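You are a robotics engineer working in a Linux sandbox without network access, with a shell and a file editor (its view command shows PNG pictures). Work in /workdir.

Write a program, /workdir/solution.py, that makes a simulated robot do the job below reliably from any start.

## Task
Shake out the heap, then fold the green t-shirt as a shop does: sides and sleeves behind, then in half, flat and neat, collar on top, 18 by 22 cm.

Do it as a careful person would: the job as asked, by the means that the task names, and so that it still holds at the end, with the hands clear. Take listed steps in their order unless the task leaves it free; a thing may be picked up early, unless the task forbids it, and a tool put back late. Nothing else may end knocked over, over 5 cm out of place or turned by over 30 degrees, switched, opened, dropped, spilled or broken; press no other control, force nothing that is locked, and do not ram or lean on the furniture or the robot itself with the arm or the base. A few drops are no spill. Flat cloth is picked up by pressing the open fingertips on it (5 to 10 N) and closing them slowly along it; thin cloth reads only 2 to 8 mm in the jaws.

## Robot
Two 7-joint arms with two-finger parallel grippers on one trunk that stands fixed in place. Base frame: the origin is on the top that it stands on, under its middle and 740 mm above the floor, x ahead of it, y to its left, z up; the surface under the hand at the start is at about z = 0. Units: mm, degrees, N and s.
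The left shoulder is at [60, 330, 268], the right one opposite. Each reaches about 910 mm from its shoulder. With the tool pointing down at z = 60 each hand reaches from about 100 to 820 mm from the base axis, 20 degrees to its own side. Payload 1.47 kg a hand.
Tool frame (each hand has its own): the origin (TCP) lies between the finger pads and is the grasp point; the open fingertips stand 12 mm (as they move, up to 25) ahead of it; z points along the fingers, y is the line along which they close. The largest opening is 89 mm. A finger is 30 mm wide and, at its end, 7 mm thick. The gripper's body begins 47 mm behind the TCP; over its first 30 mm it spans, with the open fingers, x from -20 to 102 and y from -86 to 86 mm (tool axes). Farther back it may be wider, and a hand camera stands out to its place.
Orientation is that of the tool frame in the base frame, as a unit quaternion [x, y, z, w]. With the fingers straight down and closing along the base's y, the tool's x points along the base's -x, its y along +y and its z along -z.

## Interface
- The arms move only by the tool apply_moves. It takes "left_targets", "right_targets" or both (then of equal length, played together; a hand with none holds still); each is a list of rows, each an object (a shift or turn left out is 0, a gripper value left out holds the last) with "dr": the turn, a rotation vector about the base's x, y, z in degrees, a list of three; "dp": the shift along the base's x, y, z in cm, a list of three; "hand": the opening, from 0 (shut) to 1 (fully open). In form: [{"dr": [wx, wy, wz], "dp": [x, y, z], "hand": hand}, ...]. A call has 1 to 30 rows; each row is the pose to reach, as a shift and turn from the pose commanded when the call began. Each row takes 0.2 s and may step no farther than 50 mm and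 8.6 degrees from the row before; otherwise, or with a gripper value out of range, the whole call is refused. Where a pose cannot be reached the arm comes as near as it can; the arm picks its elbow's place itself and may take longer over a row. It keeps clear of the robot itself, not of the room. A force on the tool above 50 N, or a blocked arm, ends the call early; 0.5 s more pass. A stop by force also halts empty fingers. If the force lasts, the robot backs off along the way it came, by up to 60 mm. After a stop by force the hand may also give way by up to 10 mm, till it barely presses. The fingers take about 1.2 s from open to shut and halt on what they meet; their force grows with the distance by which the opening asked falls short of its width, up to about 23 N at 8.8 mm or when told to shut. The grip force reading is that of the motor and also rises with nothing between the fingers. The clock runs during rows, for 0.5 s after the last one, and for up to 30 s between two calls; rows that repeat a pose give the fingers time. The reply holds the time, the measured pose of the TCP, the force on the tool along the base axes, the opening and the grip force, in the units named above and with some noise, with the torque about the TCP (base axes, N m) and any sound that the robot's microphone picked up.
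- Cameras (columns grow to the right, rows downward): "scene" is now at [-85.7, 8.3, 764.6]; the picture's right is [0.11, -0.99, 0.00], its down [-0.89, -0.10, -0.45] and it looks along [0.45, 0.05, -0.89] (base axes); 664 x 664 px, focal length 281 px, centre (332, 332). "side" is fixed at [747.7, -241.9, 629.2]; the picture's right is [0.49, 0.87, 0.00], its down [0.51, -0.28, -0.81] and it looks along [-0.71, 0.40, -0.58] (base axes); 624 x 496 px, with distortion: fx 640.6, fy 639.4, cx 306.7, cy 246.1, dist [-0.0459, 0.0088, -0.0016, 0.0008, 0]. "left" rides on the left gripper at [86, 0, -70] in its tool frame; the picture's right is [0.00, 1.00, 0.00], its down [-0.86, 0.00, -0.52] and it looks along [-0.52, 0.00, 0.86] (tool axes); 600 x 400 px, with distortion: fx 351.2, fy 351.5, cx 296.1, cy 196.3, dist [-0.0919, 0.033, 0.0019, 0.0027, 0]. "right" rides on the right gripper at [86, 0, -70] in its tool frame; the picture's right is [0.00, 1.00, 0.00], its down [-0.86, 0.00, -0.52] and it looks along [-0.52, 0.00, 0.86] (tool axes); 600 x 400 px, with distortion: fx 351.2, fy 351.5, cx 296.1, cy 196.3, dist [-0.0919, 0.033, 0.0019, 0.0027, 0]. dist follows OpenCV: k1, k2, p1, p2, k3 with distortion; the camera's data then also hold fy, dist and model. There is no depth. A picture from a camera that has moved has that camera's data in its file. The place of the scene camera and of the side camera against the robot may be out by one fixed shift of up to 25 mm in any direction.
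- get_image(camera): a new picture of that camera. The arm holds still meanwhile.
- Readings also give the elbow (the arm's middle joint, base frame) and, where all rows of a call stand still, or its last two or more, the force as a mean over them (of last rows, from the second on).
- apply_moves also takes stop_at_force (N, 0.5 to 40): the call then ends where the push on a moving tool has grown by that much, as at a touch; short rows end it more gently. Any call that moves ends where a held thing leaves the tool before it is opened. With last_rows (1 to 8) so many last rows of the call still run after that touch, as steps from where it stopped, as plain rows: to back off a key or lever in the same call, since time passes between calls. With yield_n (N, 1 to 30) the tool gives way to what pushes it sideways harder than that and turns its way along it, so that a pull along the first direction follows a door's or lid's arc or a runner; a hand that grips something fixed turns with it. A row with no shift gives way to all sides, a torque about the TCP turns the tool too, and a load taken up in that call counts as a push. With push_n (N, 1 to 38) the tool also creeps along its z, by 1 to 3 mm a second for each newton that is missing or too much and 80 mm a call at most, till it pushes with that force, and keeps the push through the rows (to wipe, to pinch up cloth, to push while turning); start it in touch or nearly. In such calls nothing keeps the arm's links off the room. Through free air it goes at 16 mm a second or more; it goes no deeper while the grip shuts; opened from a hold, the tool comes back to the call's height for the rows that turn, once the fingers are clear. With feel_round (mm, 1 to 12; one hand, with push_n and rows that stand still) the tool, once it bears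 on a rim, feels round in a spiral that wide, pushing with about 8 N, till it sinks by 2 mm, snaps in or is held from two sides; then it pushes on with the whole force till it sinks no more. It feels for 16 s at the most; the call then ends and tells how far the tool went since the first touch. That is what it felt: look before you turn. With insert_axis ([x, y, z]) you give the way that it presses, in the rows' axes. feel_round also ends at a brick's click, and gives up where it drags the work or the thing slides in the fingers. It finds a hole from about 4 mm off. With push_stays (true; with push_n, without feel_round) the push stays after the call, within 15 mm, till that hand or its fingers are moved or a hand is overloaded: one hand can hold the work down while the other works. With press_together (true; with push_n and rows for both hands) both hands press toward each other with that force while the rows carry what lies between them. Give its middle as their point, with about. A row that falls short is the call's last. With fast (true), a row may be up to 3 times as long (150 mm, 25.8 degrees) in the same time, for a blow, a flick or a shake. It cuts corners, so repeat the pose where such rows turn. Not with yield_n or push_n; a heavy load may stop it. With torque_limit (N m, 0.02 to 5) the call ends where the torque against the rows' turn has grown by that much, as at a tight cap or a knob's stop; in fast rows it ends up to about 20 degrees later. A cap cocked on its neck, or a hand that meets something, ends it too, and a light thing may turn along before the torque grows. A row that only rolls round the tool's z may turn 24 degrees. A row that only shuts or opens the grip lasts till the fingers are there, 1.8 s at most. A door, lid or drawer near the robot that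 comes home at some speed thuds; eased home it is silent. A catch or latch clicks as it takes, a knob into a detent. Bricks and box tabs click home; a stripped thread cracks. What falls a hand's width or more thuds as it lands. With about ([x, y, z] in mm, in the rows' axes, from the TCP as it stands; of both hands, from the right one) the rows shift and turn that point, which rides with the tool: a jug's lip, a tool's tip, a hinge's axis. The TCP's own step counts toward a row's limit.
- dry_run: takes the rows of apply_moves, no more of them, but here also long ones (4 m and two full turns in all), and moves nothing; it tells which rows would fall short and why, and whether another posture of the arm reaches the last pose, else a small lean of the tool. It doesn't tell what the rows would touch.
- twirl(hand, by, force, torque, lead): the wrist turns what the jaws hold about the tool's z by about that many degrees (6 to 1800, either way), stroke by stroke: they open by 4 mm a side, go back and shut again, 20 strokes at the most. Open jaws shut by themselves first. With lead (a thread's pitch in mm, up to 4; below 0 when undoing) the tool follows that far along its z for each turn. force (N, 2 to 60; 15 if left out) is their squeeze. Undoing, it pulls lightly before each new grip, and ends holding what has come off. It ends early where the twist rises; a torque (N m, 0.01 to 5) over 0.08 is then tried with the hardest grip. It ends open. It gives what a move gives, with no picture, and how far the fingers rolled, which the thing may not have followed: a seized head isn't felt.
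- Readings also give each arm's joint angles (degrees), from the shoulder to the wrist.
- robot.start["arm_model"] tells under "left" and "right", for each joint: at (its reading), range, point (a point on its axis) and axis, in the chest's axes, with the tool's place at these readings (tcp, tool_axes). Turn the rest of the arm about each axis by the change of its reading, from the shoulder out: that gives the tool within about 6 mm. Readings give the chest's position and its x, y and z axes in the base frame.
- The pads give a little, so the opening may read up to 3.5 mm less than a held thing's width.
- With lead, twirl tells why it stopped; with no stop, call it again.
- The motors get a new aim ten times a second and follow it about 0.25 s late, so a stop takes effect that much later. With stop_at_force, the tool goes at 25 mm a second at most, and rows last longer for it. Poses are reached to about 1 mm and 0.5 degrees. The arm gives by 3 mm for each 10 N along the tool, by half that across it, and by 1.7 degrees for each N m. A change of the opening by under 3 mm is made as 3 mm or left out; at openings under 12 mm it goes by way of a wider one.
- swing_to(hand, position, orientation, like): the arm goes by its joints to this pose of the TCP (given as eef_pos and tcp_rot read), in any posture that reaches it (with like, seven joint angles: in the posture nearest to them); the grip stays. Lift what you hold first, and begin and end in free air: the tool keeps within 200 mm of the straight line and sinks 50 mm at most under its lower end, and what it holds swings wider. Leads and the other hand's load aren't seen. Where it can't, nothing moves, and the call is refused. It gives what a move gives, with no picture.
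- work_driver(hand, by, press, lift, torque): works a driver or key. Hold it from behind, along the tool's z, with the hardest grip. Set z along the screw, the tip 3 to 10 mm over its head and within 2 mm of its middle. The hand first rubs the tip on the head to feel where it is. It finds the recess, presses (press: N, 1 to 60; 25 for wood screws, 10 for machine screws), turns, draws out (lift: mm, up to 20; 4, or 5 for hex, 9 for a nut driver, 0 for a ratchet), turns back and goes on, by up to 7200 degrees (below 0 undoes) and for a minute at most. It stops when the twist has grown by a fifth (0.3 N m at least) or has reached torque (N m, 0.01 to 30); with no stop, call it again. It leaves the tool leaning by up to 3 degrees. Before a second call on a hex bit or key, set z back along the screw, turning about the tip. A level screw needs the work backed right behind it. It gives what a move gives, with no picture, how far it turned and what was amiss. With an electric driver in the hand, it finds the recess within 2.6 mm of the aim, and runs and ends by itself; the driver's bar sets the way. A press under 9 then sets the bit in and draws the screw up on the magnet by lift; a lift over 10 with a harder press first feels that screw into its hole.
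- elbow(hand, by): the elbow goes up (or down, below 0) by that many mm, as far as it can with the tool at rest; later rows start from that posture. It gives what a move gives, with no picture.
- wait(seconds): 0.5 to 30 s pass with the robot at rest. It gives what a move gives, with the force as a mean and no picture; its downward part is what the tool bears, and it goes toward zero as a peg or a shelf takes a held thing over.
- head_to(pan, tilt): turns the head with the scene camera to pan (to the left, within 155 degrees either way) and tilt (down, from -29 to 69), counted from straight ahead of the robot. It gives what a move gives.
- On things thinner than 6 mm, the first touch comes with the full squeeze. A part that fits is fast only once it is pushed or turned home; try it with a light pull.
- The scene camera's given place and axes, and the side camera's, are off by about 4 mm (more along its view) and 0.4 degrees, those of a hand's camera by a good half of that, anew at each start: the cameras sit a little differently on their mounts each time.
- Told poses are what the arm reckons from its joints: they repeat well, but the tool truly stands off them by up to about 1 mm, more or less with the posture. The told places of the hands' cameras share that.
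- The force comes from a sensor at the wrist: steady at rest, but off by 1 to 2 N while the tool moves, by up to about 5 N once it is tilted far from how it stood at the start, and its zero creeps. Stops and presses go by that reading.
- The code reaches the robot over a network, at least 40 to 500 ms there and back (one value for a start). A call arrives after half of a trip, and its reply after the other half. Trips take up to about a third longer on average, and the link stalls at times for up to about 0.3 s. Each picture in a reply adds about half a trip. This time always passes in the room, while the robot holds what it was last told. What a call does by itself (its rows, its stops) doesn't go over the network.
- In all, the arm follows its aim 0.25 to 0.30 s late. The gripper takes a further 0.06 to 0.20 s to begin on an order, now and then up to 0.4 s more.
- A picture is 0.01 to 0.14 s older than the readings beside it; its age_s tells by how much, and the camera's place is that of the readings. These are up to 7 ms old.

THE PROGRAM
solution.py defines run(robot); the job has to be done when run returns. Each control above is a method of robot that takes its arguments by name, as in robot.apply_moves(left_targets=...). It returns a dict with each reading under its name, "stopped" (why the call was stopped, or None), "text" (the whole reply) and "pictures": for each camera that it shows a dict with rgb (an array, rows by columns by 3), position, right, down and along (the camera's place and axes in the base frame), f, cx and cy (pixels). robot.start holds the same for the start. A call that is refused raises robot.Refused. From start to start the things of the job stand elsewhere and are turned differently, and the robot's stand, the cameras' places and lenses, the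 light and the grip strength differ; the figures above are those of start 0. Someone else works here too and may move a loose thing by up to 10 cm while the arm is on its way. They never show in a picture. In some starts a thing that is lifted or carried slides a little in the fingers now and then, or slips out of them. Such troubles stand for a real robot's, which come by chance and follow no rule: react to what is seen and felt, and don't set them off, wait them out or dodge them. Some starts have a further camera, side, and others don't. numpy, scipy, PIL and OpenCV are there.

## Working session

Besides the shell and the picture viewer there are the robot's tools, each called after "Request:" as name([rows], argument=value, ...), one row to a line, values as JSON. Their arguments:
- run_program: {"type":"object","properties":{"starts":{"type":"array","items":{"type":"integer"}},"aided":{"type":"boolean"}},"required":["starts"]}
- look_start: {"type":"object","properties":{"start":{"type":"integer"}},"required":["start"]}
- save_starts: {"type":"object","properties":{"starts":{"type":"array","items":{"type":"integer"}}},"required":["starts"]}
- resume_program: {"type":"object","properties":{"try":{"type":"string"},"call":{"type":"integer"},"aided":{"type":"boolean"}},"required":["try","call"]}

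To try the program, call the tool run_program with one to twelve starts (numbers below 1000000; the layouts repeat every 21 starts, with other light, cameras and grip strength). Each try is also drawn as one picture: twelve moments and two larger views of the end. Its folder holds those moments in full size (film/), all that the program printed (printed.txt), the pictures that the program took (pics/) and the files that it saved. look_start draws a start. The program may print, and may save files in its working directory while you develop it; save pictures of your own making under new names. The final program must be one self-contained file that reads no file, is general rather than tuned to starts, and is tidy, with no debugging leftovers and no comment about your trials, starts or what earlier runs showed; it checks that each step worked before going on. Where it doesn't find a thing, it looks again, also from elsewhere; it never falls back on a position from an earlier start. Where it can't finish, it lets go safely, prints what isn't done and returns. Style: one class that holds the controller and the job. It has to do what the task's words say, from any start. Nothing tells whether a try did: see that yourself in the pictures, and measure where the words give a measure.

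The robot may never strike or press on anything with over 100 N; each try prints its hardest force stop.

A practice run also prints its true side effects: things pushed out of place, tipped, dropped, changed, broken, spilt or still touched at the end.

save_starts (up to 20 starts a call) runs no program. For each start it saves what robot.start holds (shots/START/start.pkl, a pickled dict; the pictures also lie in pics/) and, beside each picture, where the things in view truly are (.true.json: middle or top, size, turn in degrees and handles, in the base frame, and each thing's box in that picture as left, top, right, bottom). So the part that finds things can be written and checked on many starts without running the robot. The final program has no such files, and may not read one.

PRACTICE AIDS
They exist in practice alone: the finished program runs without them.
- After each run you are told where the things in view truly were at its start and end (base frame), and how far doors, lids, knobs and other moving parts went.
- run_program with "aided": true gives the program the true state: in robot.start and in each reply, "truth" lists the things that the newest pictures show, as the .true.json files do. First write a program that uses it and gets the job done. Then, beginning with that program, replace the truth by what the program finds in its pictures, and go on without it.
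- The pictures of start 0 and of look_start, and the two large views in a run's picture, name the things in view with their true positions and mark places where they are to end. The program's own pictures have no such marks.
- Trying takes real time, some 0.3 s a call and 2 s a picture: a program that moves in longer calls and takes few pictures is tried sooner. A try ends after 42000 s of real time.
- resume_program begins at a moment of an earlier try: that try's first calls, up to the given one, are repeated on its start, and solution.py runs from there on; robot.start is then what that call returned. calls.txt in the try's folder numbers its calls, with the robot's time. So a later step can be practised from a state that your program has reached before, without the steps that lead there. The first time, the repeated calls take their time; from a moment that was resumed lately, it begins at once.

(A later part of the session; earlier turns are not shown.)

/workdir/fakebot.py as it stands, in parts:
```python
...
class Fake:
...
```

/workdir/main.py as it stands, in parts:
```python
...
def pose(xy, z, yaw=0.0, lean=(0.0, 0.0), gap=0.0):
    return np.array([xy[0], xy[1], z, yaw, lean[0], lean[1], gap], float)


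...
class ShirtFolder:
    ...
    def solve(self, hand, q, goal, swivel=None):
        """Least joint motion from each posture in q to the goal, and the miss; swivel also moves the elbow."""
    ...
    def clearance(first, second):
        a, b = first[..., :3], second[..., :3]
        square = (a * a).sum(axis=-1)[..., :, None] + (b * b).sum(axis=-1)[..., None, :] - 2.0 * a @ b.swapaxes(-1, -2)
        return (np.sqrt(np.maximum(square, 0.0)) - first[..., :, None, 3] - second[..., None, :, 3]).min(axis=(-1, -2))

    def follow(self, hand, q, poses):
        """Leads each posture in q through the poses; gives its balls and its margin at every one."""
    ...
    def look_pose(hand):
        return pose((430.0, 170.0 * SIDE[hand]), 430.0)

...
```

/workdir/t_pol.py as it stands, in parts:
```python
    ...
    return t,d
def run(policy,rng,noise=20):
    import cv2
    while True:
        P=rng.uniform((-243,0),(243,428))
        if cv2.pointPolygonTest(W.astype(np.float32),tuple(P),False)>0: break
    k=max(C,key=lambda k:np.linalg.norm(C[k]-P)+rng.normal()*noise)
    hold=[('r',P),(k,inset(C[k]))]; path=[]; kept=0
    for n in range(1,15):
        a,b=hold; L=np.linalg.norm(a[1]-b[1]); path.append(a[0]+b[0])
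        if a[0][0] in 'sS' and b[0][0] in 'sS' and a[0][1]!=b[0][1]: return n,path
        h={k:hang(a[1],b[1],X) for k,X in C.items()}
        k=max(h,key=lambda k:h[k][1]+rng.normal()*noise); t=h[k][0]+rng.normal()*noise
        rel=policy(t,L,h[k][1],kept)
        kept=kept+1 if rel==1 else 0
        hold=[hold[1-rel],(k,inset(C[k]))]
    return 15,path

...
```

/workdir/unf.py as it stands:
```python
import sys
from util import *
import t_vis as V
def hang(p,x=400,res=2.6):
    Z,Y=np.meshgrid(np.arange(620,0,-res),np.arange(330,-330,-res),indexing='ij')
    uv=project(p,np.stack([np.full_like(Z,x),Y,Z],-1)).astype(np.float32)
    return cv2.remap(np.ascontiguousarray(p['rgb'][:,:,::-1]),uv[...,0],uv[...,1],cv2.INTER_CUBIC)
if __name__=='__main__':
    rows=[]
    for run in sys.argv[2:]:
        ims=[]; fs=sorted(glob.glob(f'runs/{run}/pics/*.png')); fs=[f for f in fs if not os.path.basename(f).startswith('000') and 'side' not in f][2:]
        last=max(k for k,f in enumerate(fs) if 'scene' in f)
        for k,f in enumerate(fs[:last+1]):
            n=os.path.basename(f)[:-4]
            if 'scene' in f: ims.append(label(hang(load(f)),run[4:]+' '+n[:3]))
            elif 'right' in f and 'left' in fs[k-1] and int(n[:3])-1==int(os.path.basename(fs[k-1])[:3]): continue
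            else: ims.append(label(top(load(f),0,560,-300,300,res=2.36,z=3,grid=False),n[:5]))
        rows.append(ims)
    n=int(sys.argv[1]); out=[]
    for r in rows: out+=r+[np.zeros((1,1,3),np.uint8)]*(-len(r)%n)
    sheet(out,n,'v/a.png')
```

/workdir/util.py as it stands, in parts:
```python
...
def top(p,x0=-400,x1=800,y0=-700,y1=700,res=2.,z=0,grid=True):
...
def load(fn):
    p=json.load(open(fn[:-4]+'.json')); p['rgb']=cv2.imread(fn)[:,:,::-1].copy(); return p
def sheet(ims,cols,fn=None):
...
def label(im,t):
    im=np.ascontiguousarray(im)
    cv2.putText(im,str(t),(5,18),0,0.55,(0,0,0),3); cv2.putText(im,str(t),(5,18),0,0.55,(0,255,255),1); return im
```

```bash
cd /workdir && python3 unf.py 8 009_start107 009_start115 >/dev/null; python3 - <<'E'
from util import *
import unf
ims=[]
for run,hi in (('009_start107',175),('009_start115',100)):
    for f in sorted(glob.glob(f'runs/{run}/pics/*.png')):
        k=int(os.path.basename(f)[:3])
        if k<8 or k>hi or 'side' in f: continue
        p=load(f)
        if 'scene' in f: ims.append(label(unf.hang(p),run[9:]+' %d'%k))
        elif p['position'][2]>480: ims.append(label(top(p,0,560,-300,300,res=2.36,z=3,grid=False),os.path.basename(f)[:5]))
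sheet(ims,8,'v/a.png')
E
```

```text
(no output)
```

View /workdir/v/a.png

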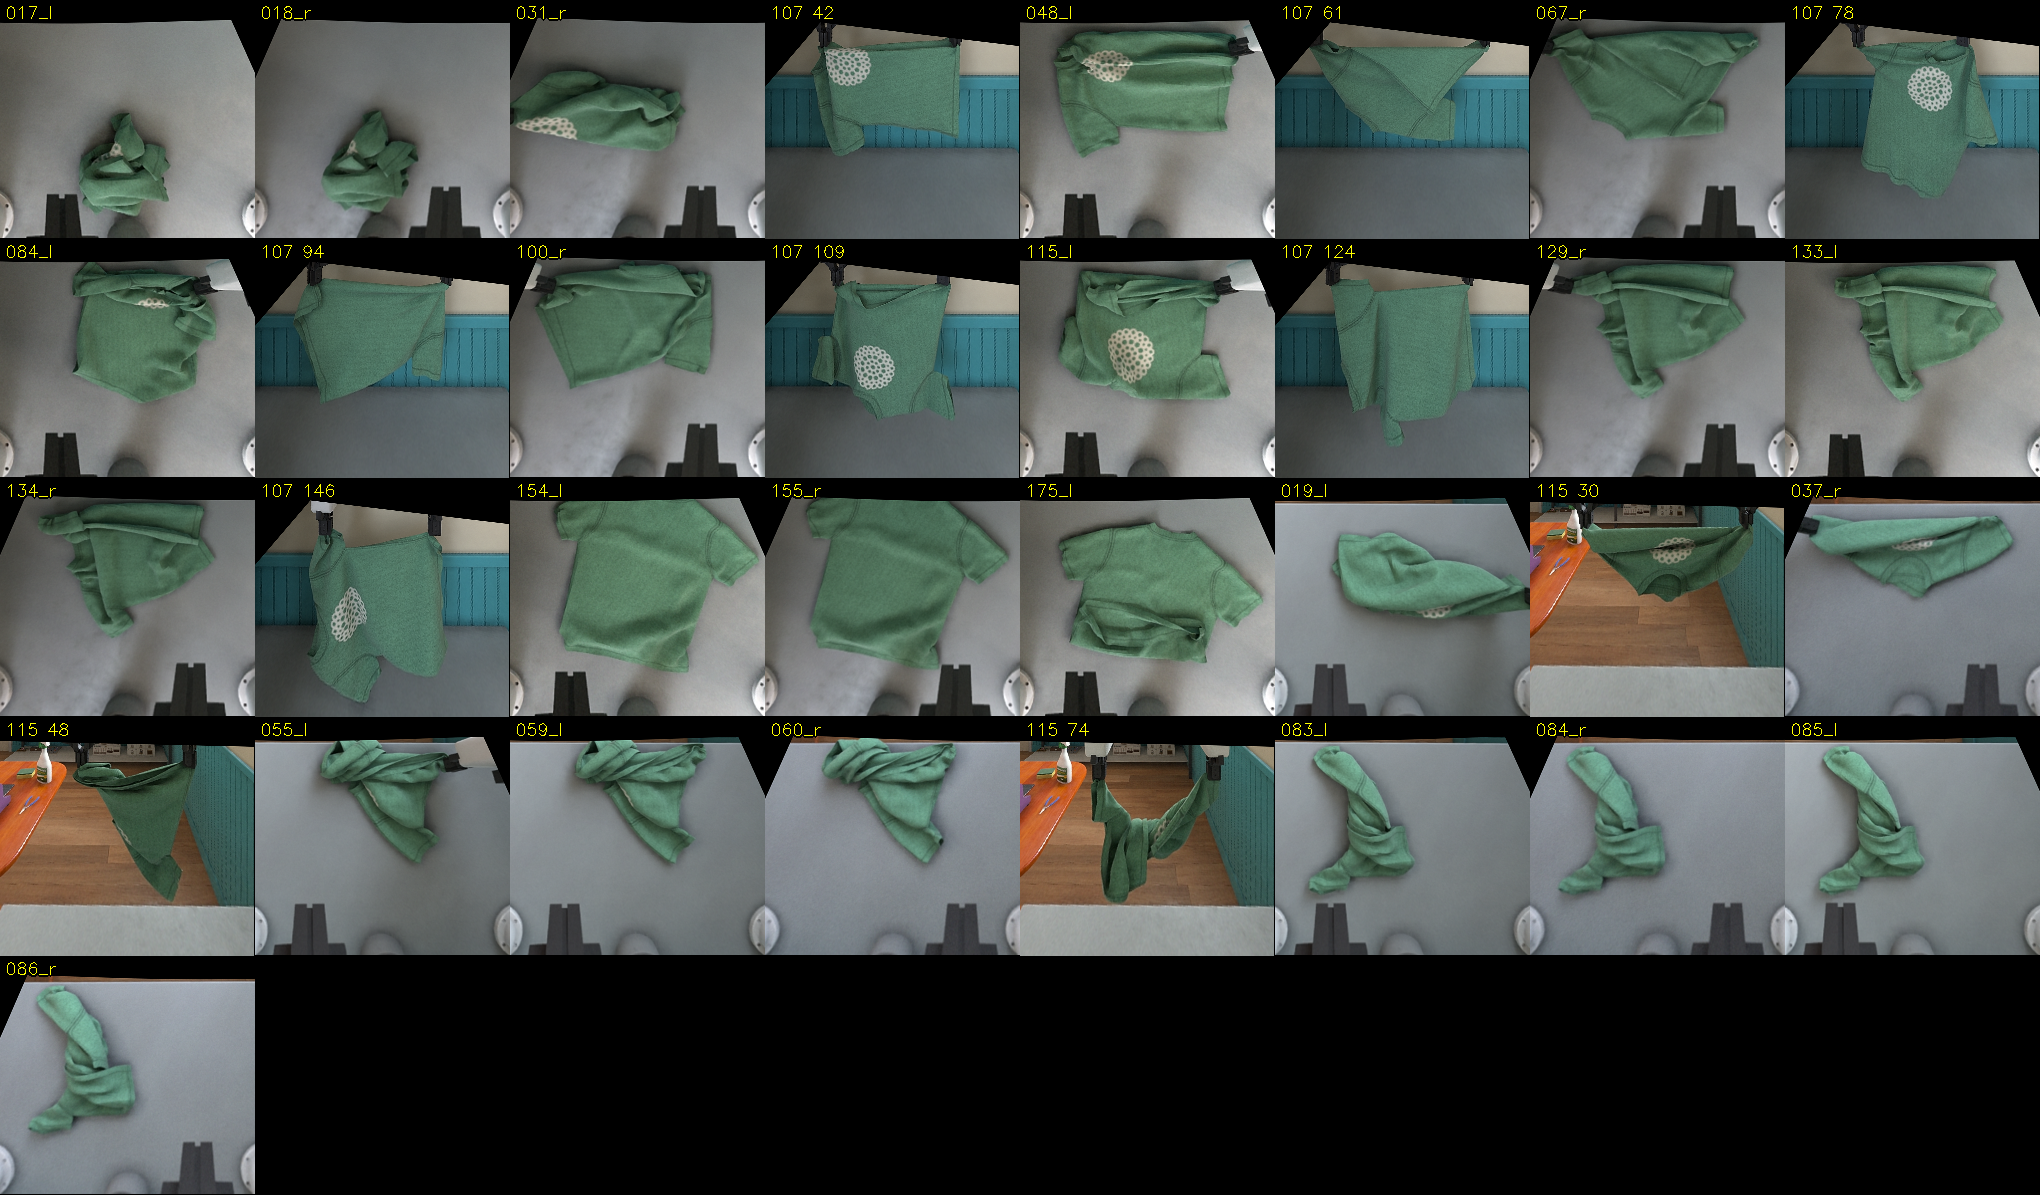

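```bash
cd /workdir && cat > t_lean.py <<'E'
import numpy as np, itertools, solution as S
from fakebot import Fake
f=S.ShirtFolder(Fake(0))
def family(hand,p):
    q=np.array([[0.0,-10,20,90,3,100,20]]); a=f.look_pose(hand); q,_=f.solve(hand,q,a)
    for t in np.linspace(0,1,9)[1:]: q,m=f.solve(hand,q,a+(p-a)*t)
    ch=[np.tile(q,(2,1))]
    for _ in range(12): ch.append(f.solve(hand,ch[-1],p,swivel=np.array([7.,-7.]))[0])
    Q=np.vstack(ch); Q,m=f.solve(hand,Q,p); b,mg=f.follow(hand,Q,[p]); ok=(m<3)&(mg[0]>8)
    return b[0][ok],mg[0][ok]
def best(L,R):
    (a,ma),(b,mb)=L,R
    if not len(a) or not len(b): return -99
    return f.clearance(a[:,None],b[None]).max()
if __name__=='__main__':
  for y,z,lys,lyr in ((185,24,(15,30),(0,15,30)),(-215,3,(-6,0),(-6,0))):
   for half in (56,67):
    print('y',y,'half',half)
    Ls={(lx,ly):family('left',S.pose((320+half,y),z,0,(lx,ly))) for lx in (0,6,12,20) for ly in lys}
    Rs={(lx,ly):family('right',S.pose((320-half,y),z,180,(lx,ly))) for lx in (-16,-8,0,6) for ly in lyr}
    print('          ',*['%8s'%str(k).replace(' ','') for k in Rs])
    for k,L in Ls.items(): print('%10s'%str(k),*['%8.0f'%best(L,R) for R in Rs.values()])
E
python3 t_lean.py
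```

```text
y 185 half 56
            (-16,0) (-16,15) (-16,30)   (-8,0)  (-8,15)  (-8,30)    (0,0)   (0,15)   (0,30)    (6,0)   (6,15)   (6,30)
   (0, 15)       31       17      -99        0      -14      -99      -24      -49      -99      -34      -74      -99
   (0, 30)       60       33      -99       35       -0      -99       12      -36      -99        0      -61      -99
   (6, 15)       54       41      -99       24        8      -99       -7      -29      -99      -25      -56      -99
   (6, 30)       76       44      -99       56       19      -99       32      -11      -99       17      -37      -99
  (12, 15)       77       44      -99       55       31      -99       24        1      -99        3      -26      -99
  (12, 30)       78       44      -99       75       40      -99       54       10      -99       37      -12      -99
  (20, 15)       80       43      -99       77       61      -99       55       28      -99       34        7      -99
  (20, 30)       80       42      -99       78       68      -99       75       36      -99       61       15      -99
y 185 half 67
            (-16,0) (-16,15) (-16,30)   (-8,0)  (-8,15)  (-8,30)    (0,0)   (0,15)   (0,30)    (6,0)   (6,15)   (6,30)
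   (0, 15)       48       35      -99       17        2      -99      -13      -31      -99      -31      -58      -99
   (0, 30)       76       35      -99       48       16      -99       25      -15      -99        9      -42      -99
   (6, 15)       76       35      -99       45       24      -99       14       -6      -99       -7      -34      -99
   (6, 30)       82       35      -99       72       36      -99       47        6      -99       30      -16      -99
  (12, 15)       82       35      -99       70       48      -99       41       16      -99       18       -4      -99
  (12, 30)       82       35      -99       91       57      -99       67       26      -99       50        6      -99
  (20, 15)       82       34      -99       92       60      -99       70       46      -99       50       23      -99
  (20, 30)       82       33      -99       92       59      -99       91       53      -99       73       31      -99
y -215 half 56
           (-16,-6)  (-16,0)  (-8,-6)   (-8,0)   (0,-6)    (0,0)   (6,-6)    (6,0)
   (0, -6)      -99      -99      -99       44       15       11      -13      -17
    (0, 0)      -99      -99      -99       43       20       15       -8      -13
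   (6, -6)      -99      -99      -99       55       39       35       13        7
    (6, 0)      -99      -99      -99       55       40       39       20       14
  (12, -6)      -99      -99      -99       66       51       51       38       30
   (12, 0)      -99      -99      -99       66       51       51       40       37
  (20, -6)      -99      -99      -99       77       66       66       54       55
   (20, 0)      -99      -99      -99       77       66       66       55       54
y -215 half 67
           (-16,-6)  (-16,0)  (-8,-6)   (-8,0)   (0,-6)    (0,0)   (6,-6)    (6,0)
   (0, -6)      -99      -99      -99      -99       36       32        8        4
    (0, 0)      -99      -99      -99      -99       41       37       13        9
   (6, -6)      -99      -99      -99      -99       61       55       34       27
    (6, 0)      -99      -99      -99      -99       62       61       41       35
  (12, -6)      -99      -99      -99      -99       73       73       58       49
   (12, 0)      -99      -99      -99      -99       73       73       62       57
  (20, -6)      -99      -99      -99      -99       88       88       76       76
   (20, 0)      -99      -99      -99      -99       88       88       77       76
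```

```bash
cd /workdir && grep -B14 "TROUBLE the arms" runs/009_start106/log.txt | grep -v truth | cut -c1-230 | head -12; python3 - <<'E'
s=open('t_pol.py').read()
s=s.replace("def run(policy,rng,noise=20):","def run(policy,rng,noise=20,w=0):")
s=s.replace("        kept=kept+1","        k=max(h,key=lambda k:h[k][1]+w*abs(h[k][0]-(L if rel==0 else 0))+rng.normal()*noise)\n        kept=kept+1")
s=s[:s.index('pols=')]+'''
pols={'fifo':lambda t,L,d,k:0,'near>400,k<1':lambda t,L,d,k:int(t>L/2) if L>400 and k<1 else 0}
for name,p in pols.items():
  for w in (0,.15,.3,.5):
    rng=np.random.default_rng(0); R=[run(p,rng,w=w) for _ in range(1500)]; n=np.array([r[0] for r in R])
    print(name,w,n.mean().round(2),np.bincount(n)[1:],collections.Counter(' '.join(r[1][:7]) for r in R if r[0]>5).most_common(2))
'''
open('t_pol.py','w').write(s)
E
python3 t_pol.py
```

```text
   edge_error left 2.0
pinch          apply real 15 t 330.6   l [175, 170, 5, -87, 0, -11] F[-0.2, 0.4, 4.2] w21.2 el[-38, 335, 549] r [136, -132, 5, 92, 0, 6] F[0.3, -0.3, 3.6] w20.0 el[-27, -357, 551]
pinch          apply real 136 t 337.5   l [175, 170, 5, -87, 0, -11] F[0.6, -0.4, 1.8] w2.3 el[-38, 335, 549] r [137, -132, 5, 92, -1, 6] F[0.7, 0.3, 3.4] w6.4 el[-26, -356, 552]
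fold_side      apply real 70 t 340.3   l [78, 166, 10, -87, 16, -18] F[1.1, -0.3, 1.3] w2.3 el[-9, 330, 558] r [42, -137, 10, 92, 38, -12] F[0.6, 0.3, 0.4] w3.2 el[115, -414, 548]
fold_side      apply real 62 t 344.5   l [191, 172, 12, -88, 20, 0] F[0.3, -0.3, 0.1] w2.3 el[31, 319, 564] r [252, -128, 17, 92, 20, 0] F[-0.1, 0.5, 0.0] w3.2 el[101, -302, 561]
release        apply real 48 t 347.8   l [237, 174, 53, -88, 20, 0] F[0.5, -0.3, -0.2] w20.3 el[27, 322, 564] r [297, -126, 57, 92, 20, 0] F[0.0, 0.3, -0.1] w20.3 el[103, -308, 562]
prepare        swing real 4 t 350.4   l [237, 174, 53, -88, 20, 0] F[0.3, 0.0, -0.2] w20.3 el[28, 321, 564] r [297, -126, 57, 92, 20, 0] F[0.1, 0.1, -0.1] w20.3 el[103, -310, 562]
prepare        swing real 4 t 352.2   l [237, 174, 53, -88, 20, 0] F[0.4, -0.1, -0.2] w20.3 el[28, 321, 564] r [297, -126, 57, 92, 20, 0] F[0.1, 0.2, -0.1] w20.3 el[101, -307, 562]
prepare        swing real 4 t 353.9   l [237, 174, 53, -88, 20, 0] F[0.4, -0.2, -0.2] w20.3 el[28, 321, 564] r [297, -126, 57, 92, 20, 0] F[0.1, 0.2, -0.1] w20.3 el[101, -307, 562]
prepare        swing real 3 t 355.4   l [237, 174, 53, -88, 20, 0] F[0.3, -0.2, -0.2] w20.3 el[28, 321, 564] r [297, -126, 57, 92, 20, 0] F[0.1, 0.0, -0.1] w20.3 el[101, -307, 562]
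prepare        swing real 4 t 357.1   l [237, 174, 53, -88, 20, 0] F[0.4, -0.1, -0.2] w20.3 el[28, 321, 564] r [297, -126, 57, 92, 20, 0] F[0.2, 0.2, 0.0] w20.3 el[101, -307, 562]
   TROUBLE the arms have too little room for a move
fifo 0 4.27 [  0 361 412 334 110  59  67  16  39  34   6  19   8   3  32] [('rH- H-H+ H+n- n-H- H-S+ S+S-', 26), ('rH- H-H+ H+n+ n+S- S-H+ H+S+ S+S-', 23)]
fifo 0.15 3.71 [  0 421 472 290  82 140  10  24  32  11   2   6   6   1   3] [('rH+ H+H- H-n+ n+H+ H+S- S-S+', 65), ('rH- H-H+ H+n- n-H- H-S+ S+S-', 50)]
fifo 0.3 3.55 [  0 488 446 190 151 153  27  20  17   8] [('rH- H-H+ H+n- n-H- H-S+ S+S-', 39), ('rH+ H+H- H-n+ n+H+ H+S- S-S+', 36)]
fifo 0.5 3.55 [  0 507 379 109 298 201   6] [('rS- S-H+ H+n+ n+H- H-S+ S+S-', 79), ('rS+ S+H- H-n- n-H+ H+S- S-S+', 67)]
near>400,k<1 0 4.23 [  0 351 259 503 151  62  43  29  19  22  11  13   9   4  24] [('rH- H-H+ H+n- n-H- n-H+ H+H- H-n-', 10), ('rH+ H+H- H-n- n-S+ S+H- S+S-', 9)]
near>400,k<1 0.15 3.68 [  0 407 303 556  87  53  41  17   9   9   9   0   0   5   4] [('rH+ H+H- H-n+ n+H+ H+S- S-S+', 14), ('rH- H-H+ H+n- n-H- H-S+ S+S-', 13)]
near>400,k<1 0.3 3.46 [  0 467 373 463  53  61  52  17   3   7   1   1   0   1   1] [('rH- H-n- n-H+ n-H- H-S+ S+S-', 14), ('rS+ rH+ H+n+ n+H- n+H+ H+S- S-S+', 10)]
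near>400,k<1 0.5 3.37 [  0 479 421 389  88  69  24  16  10   3   0   0   0   1] [('rH- H-n- n-H+ n-H- H-S+ S+S-', 19), ('rH+ H+n+ n+H- n+H+ H+S- S-S+', 16)]
```

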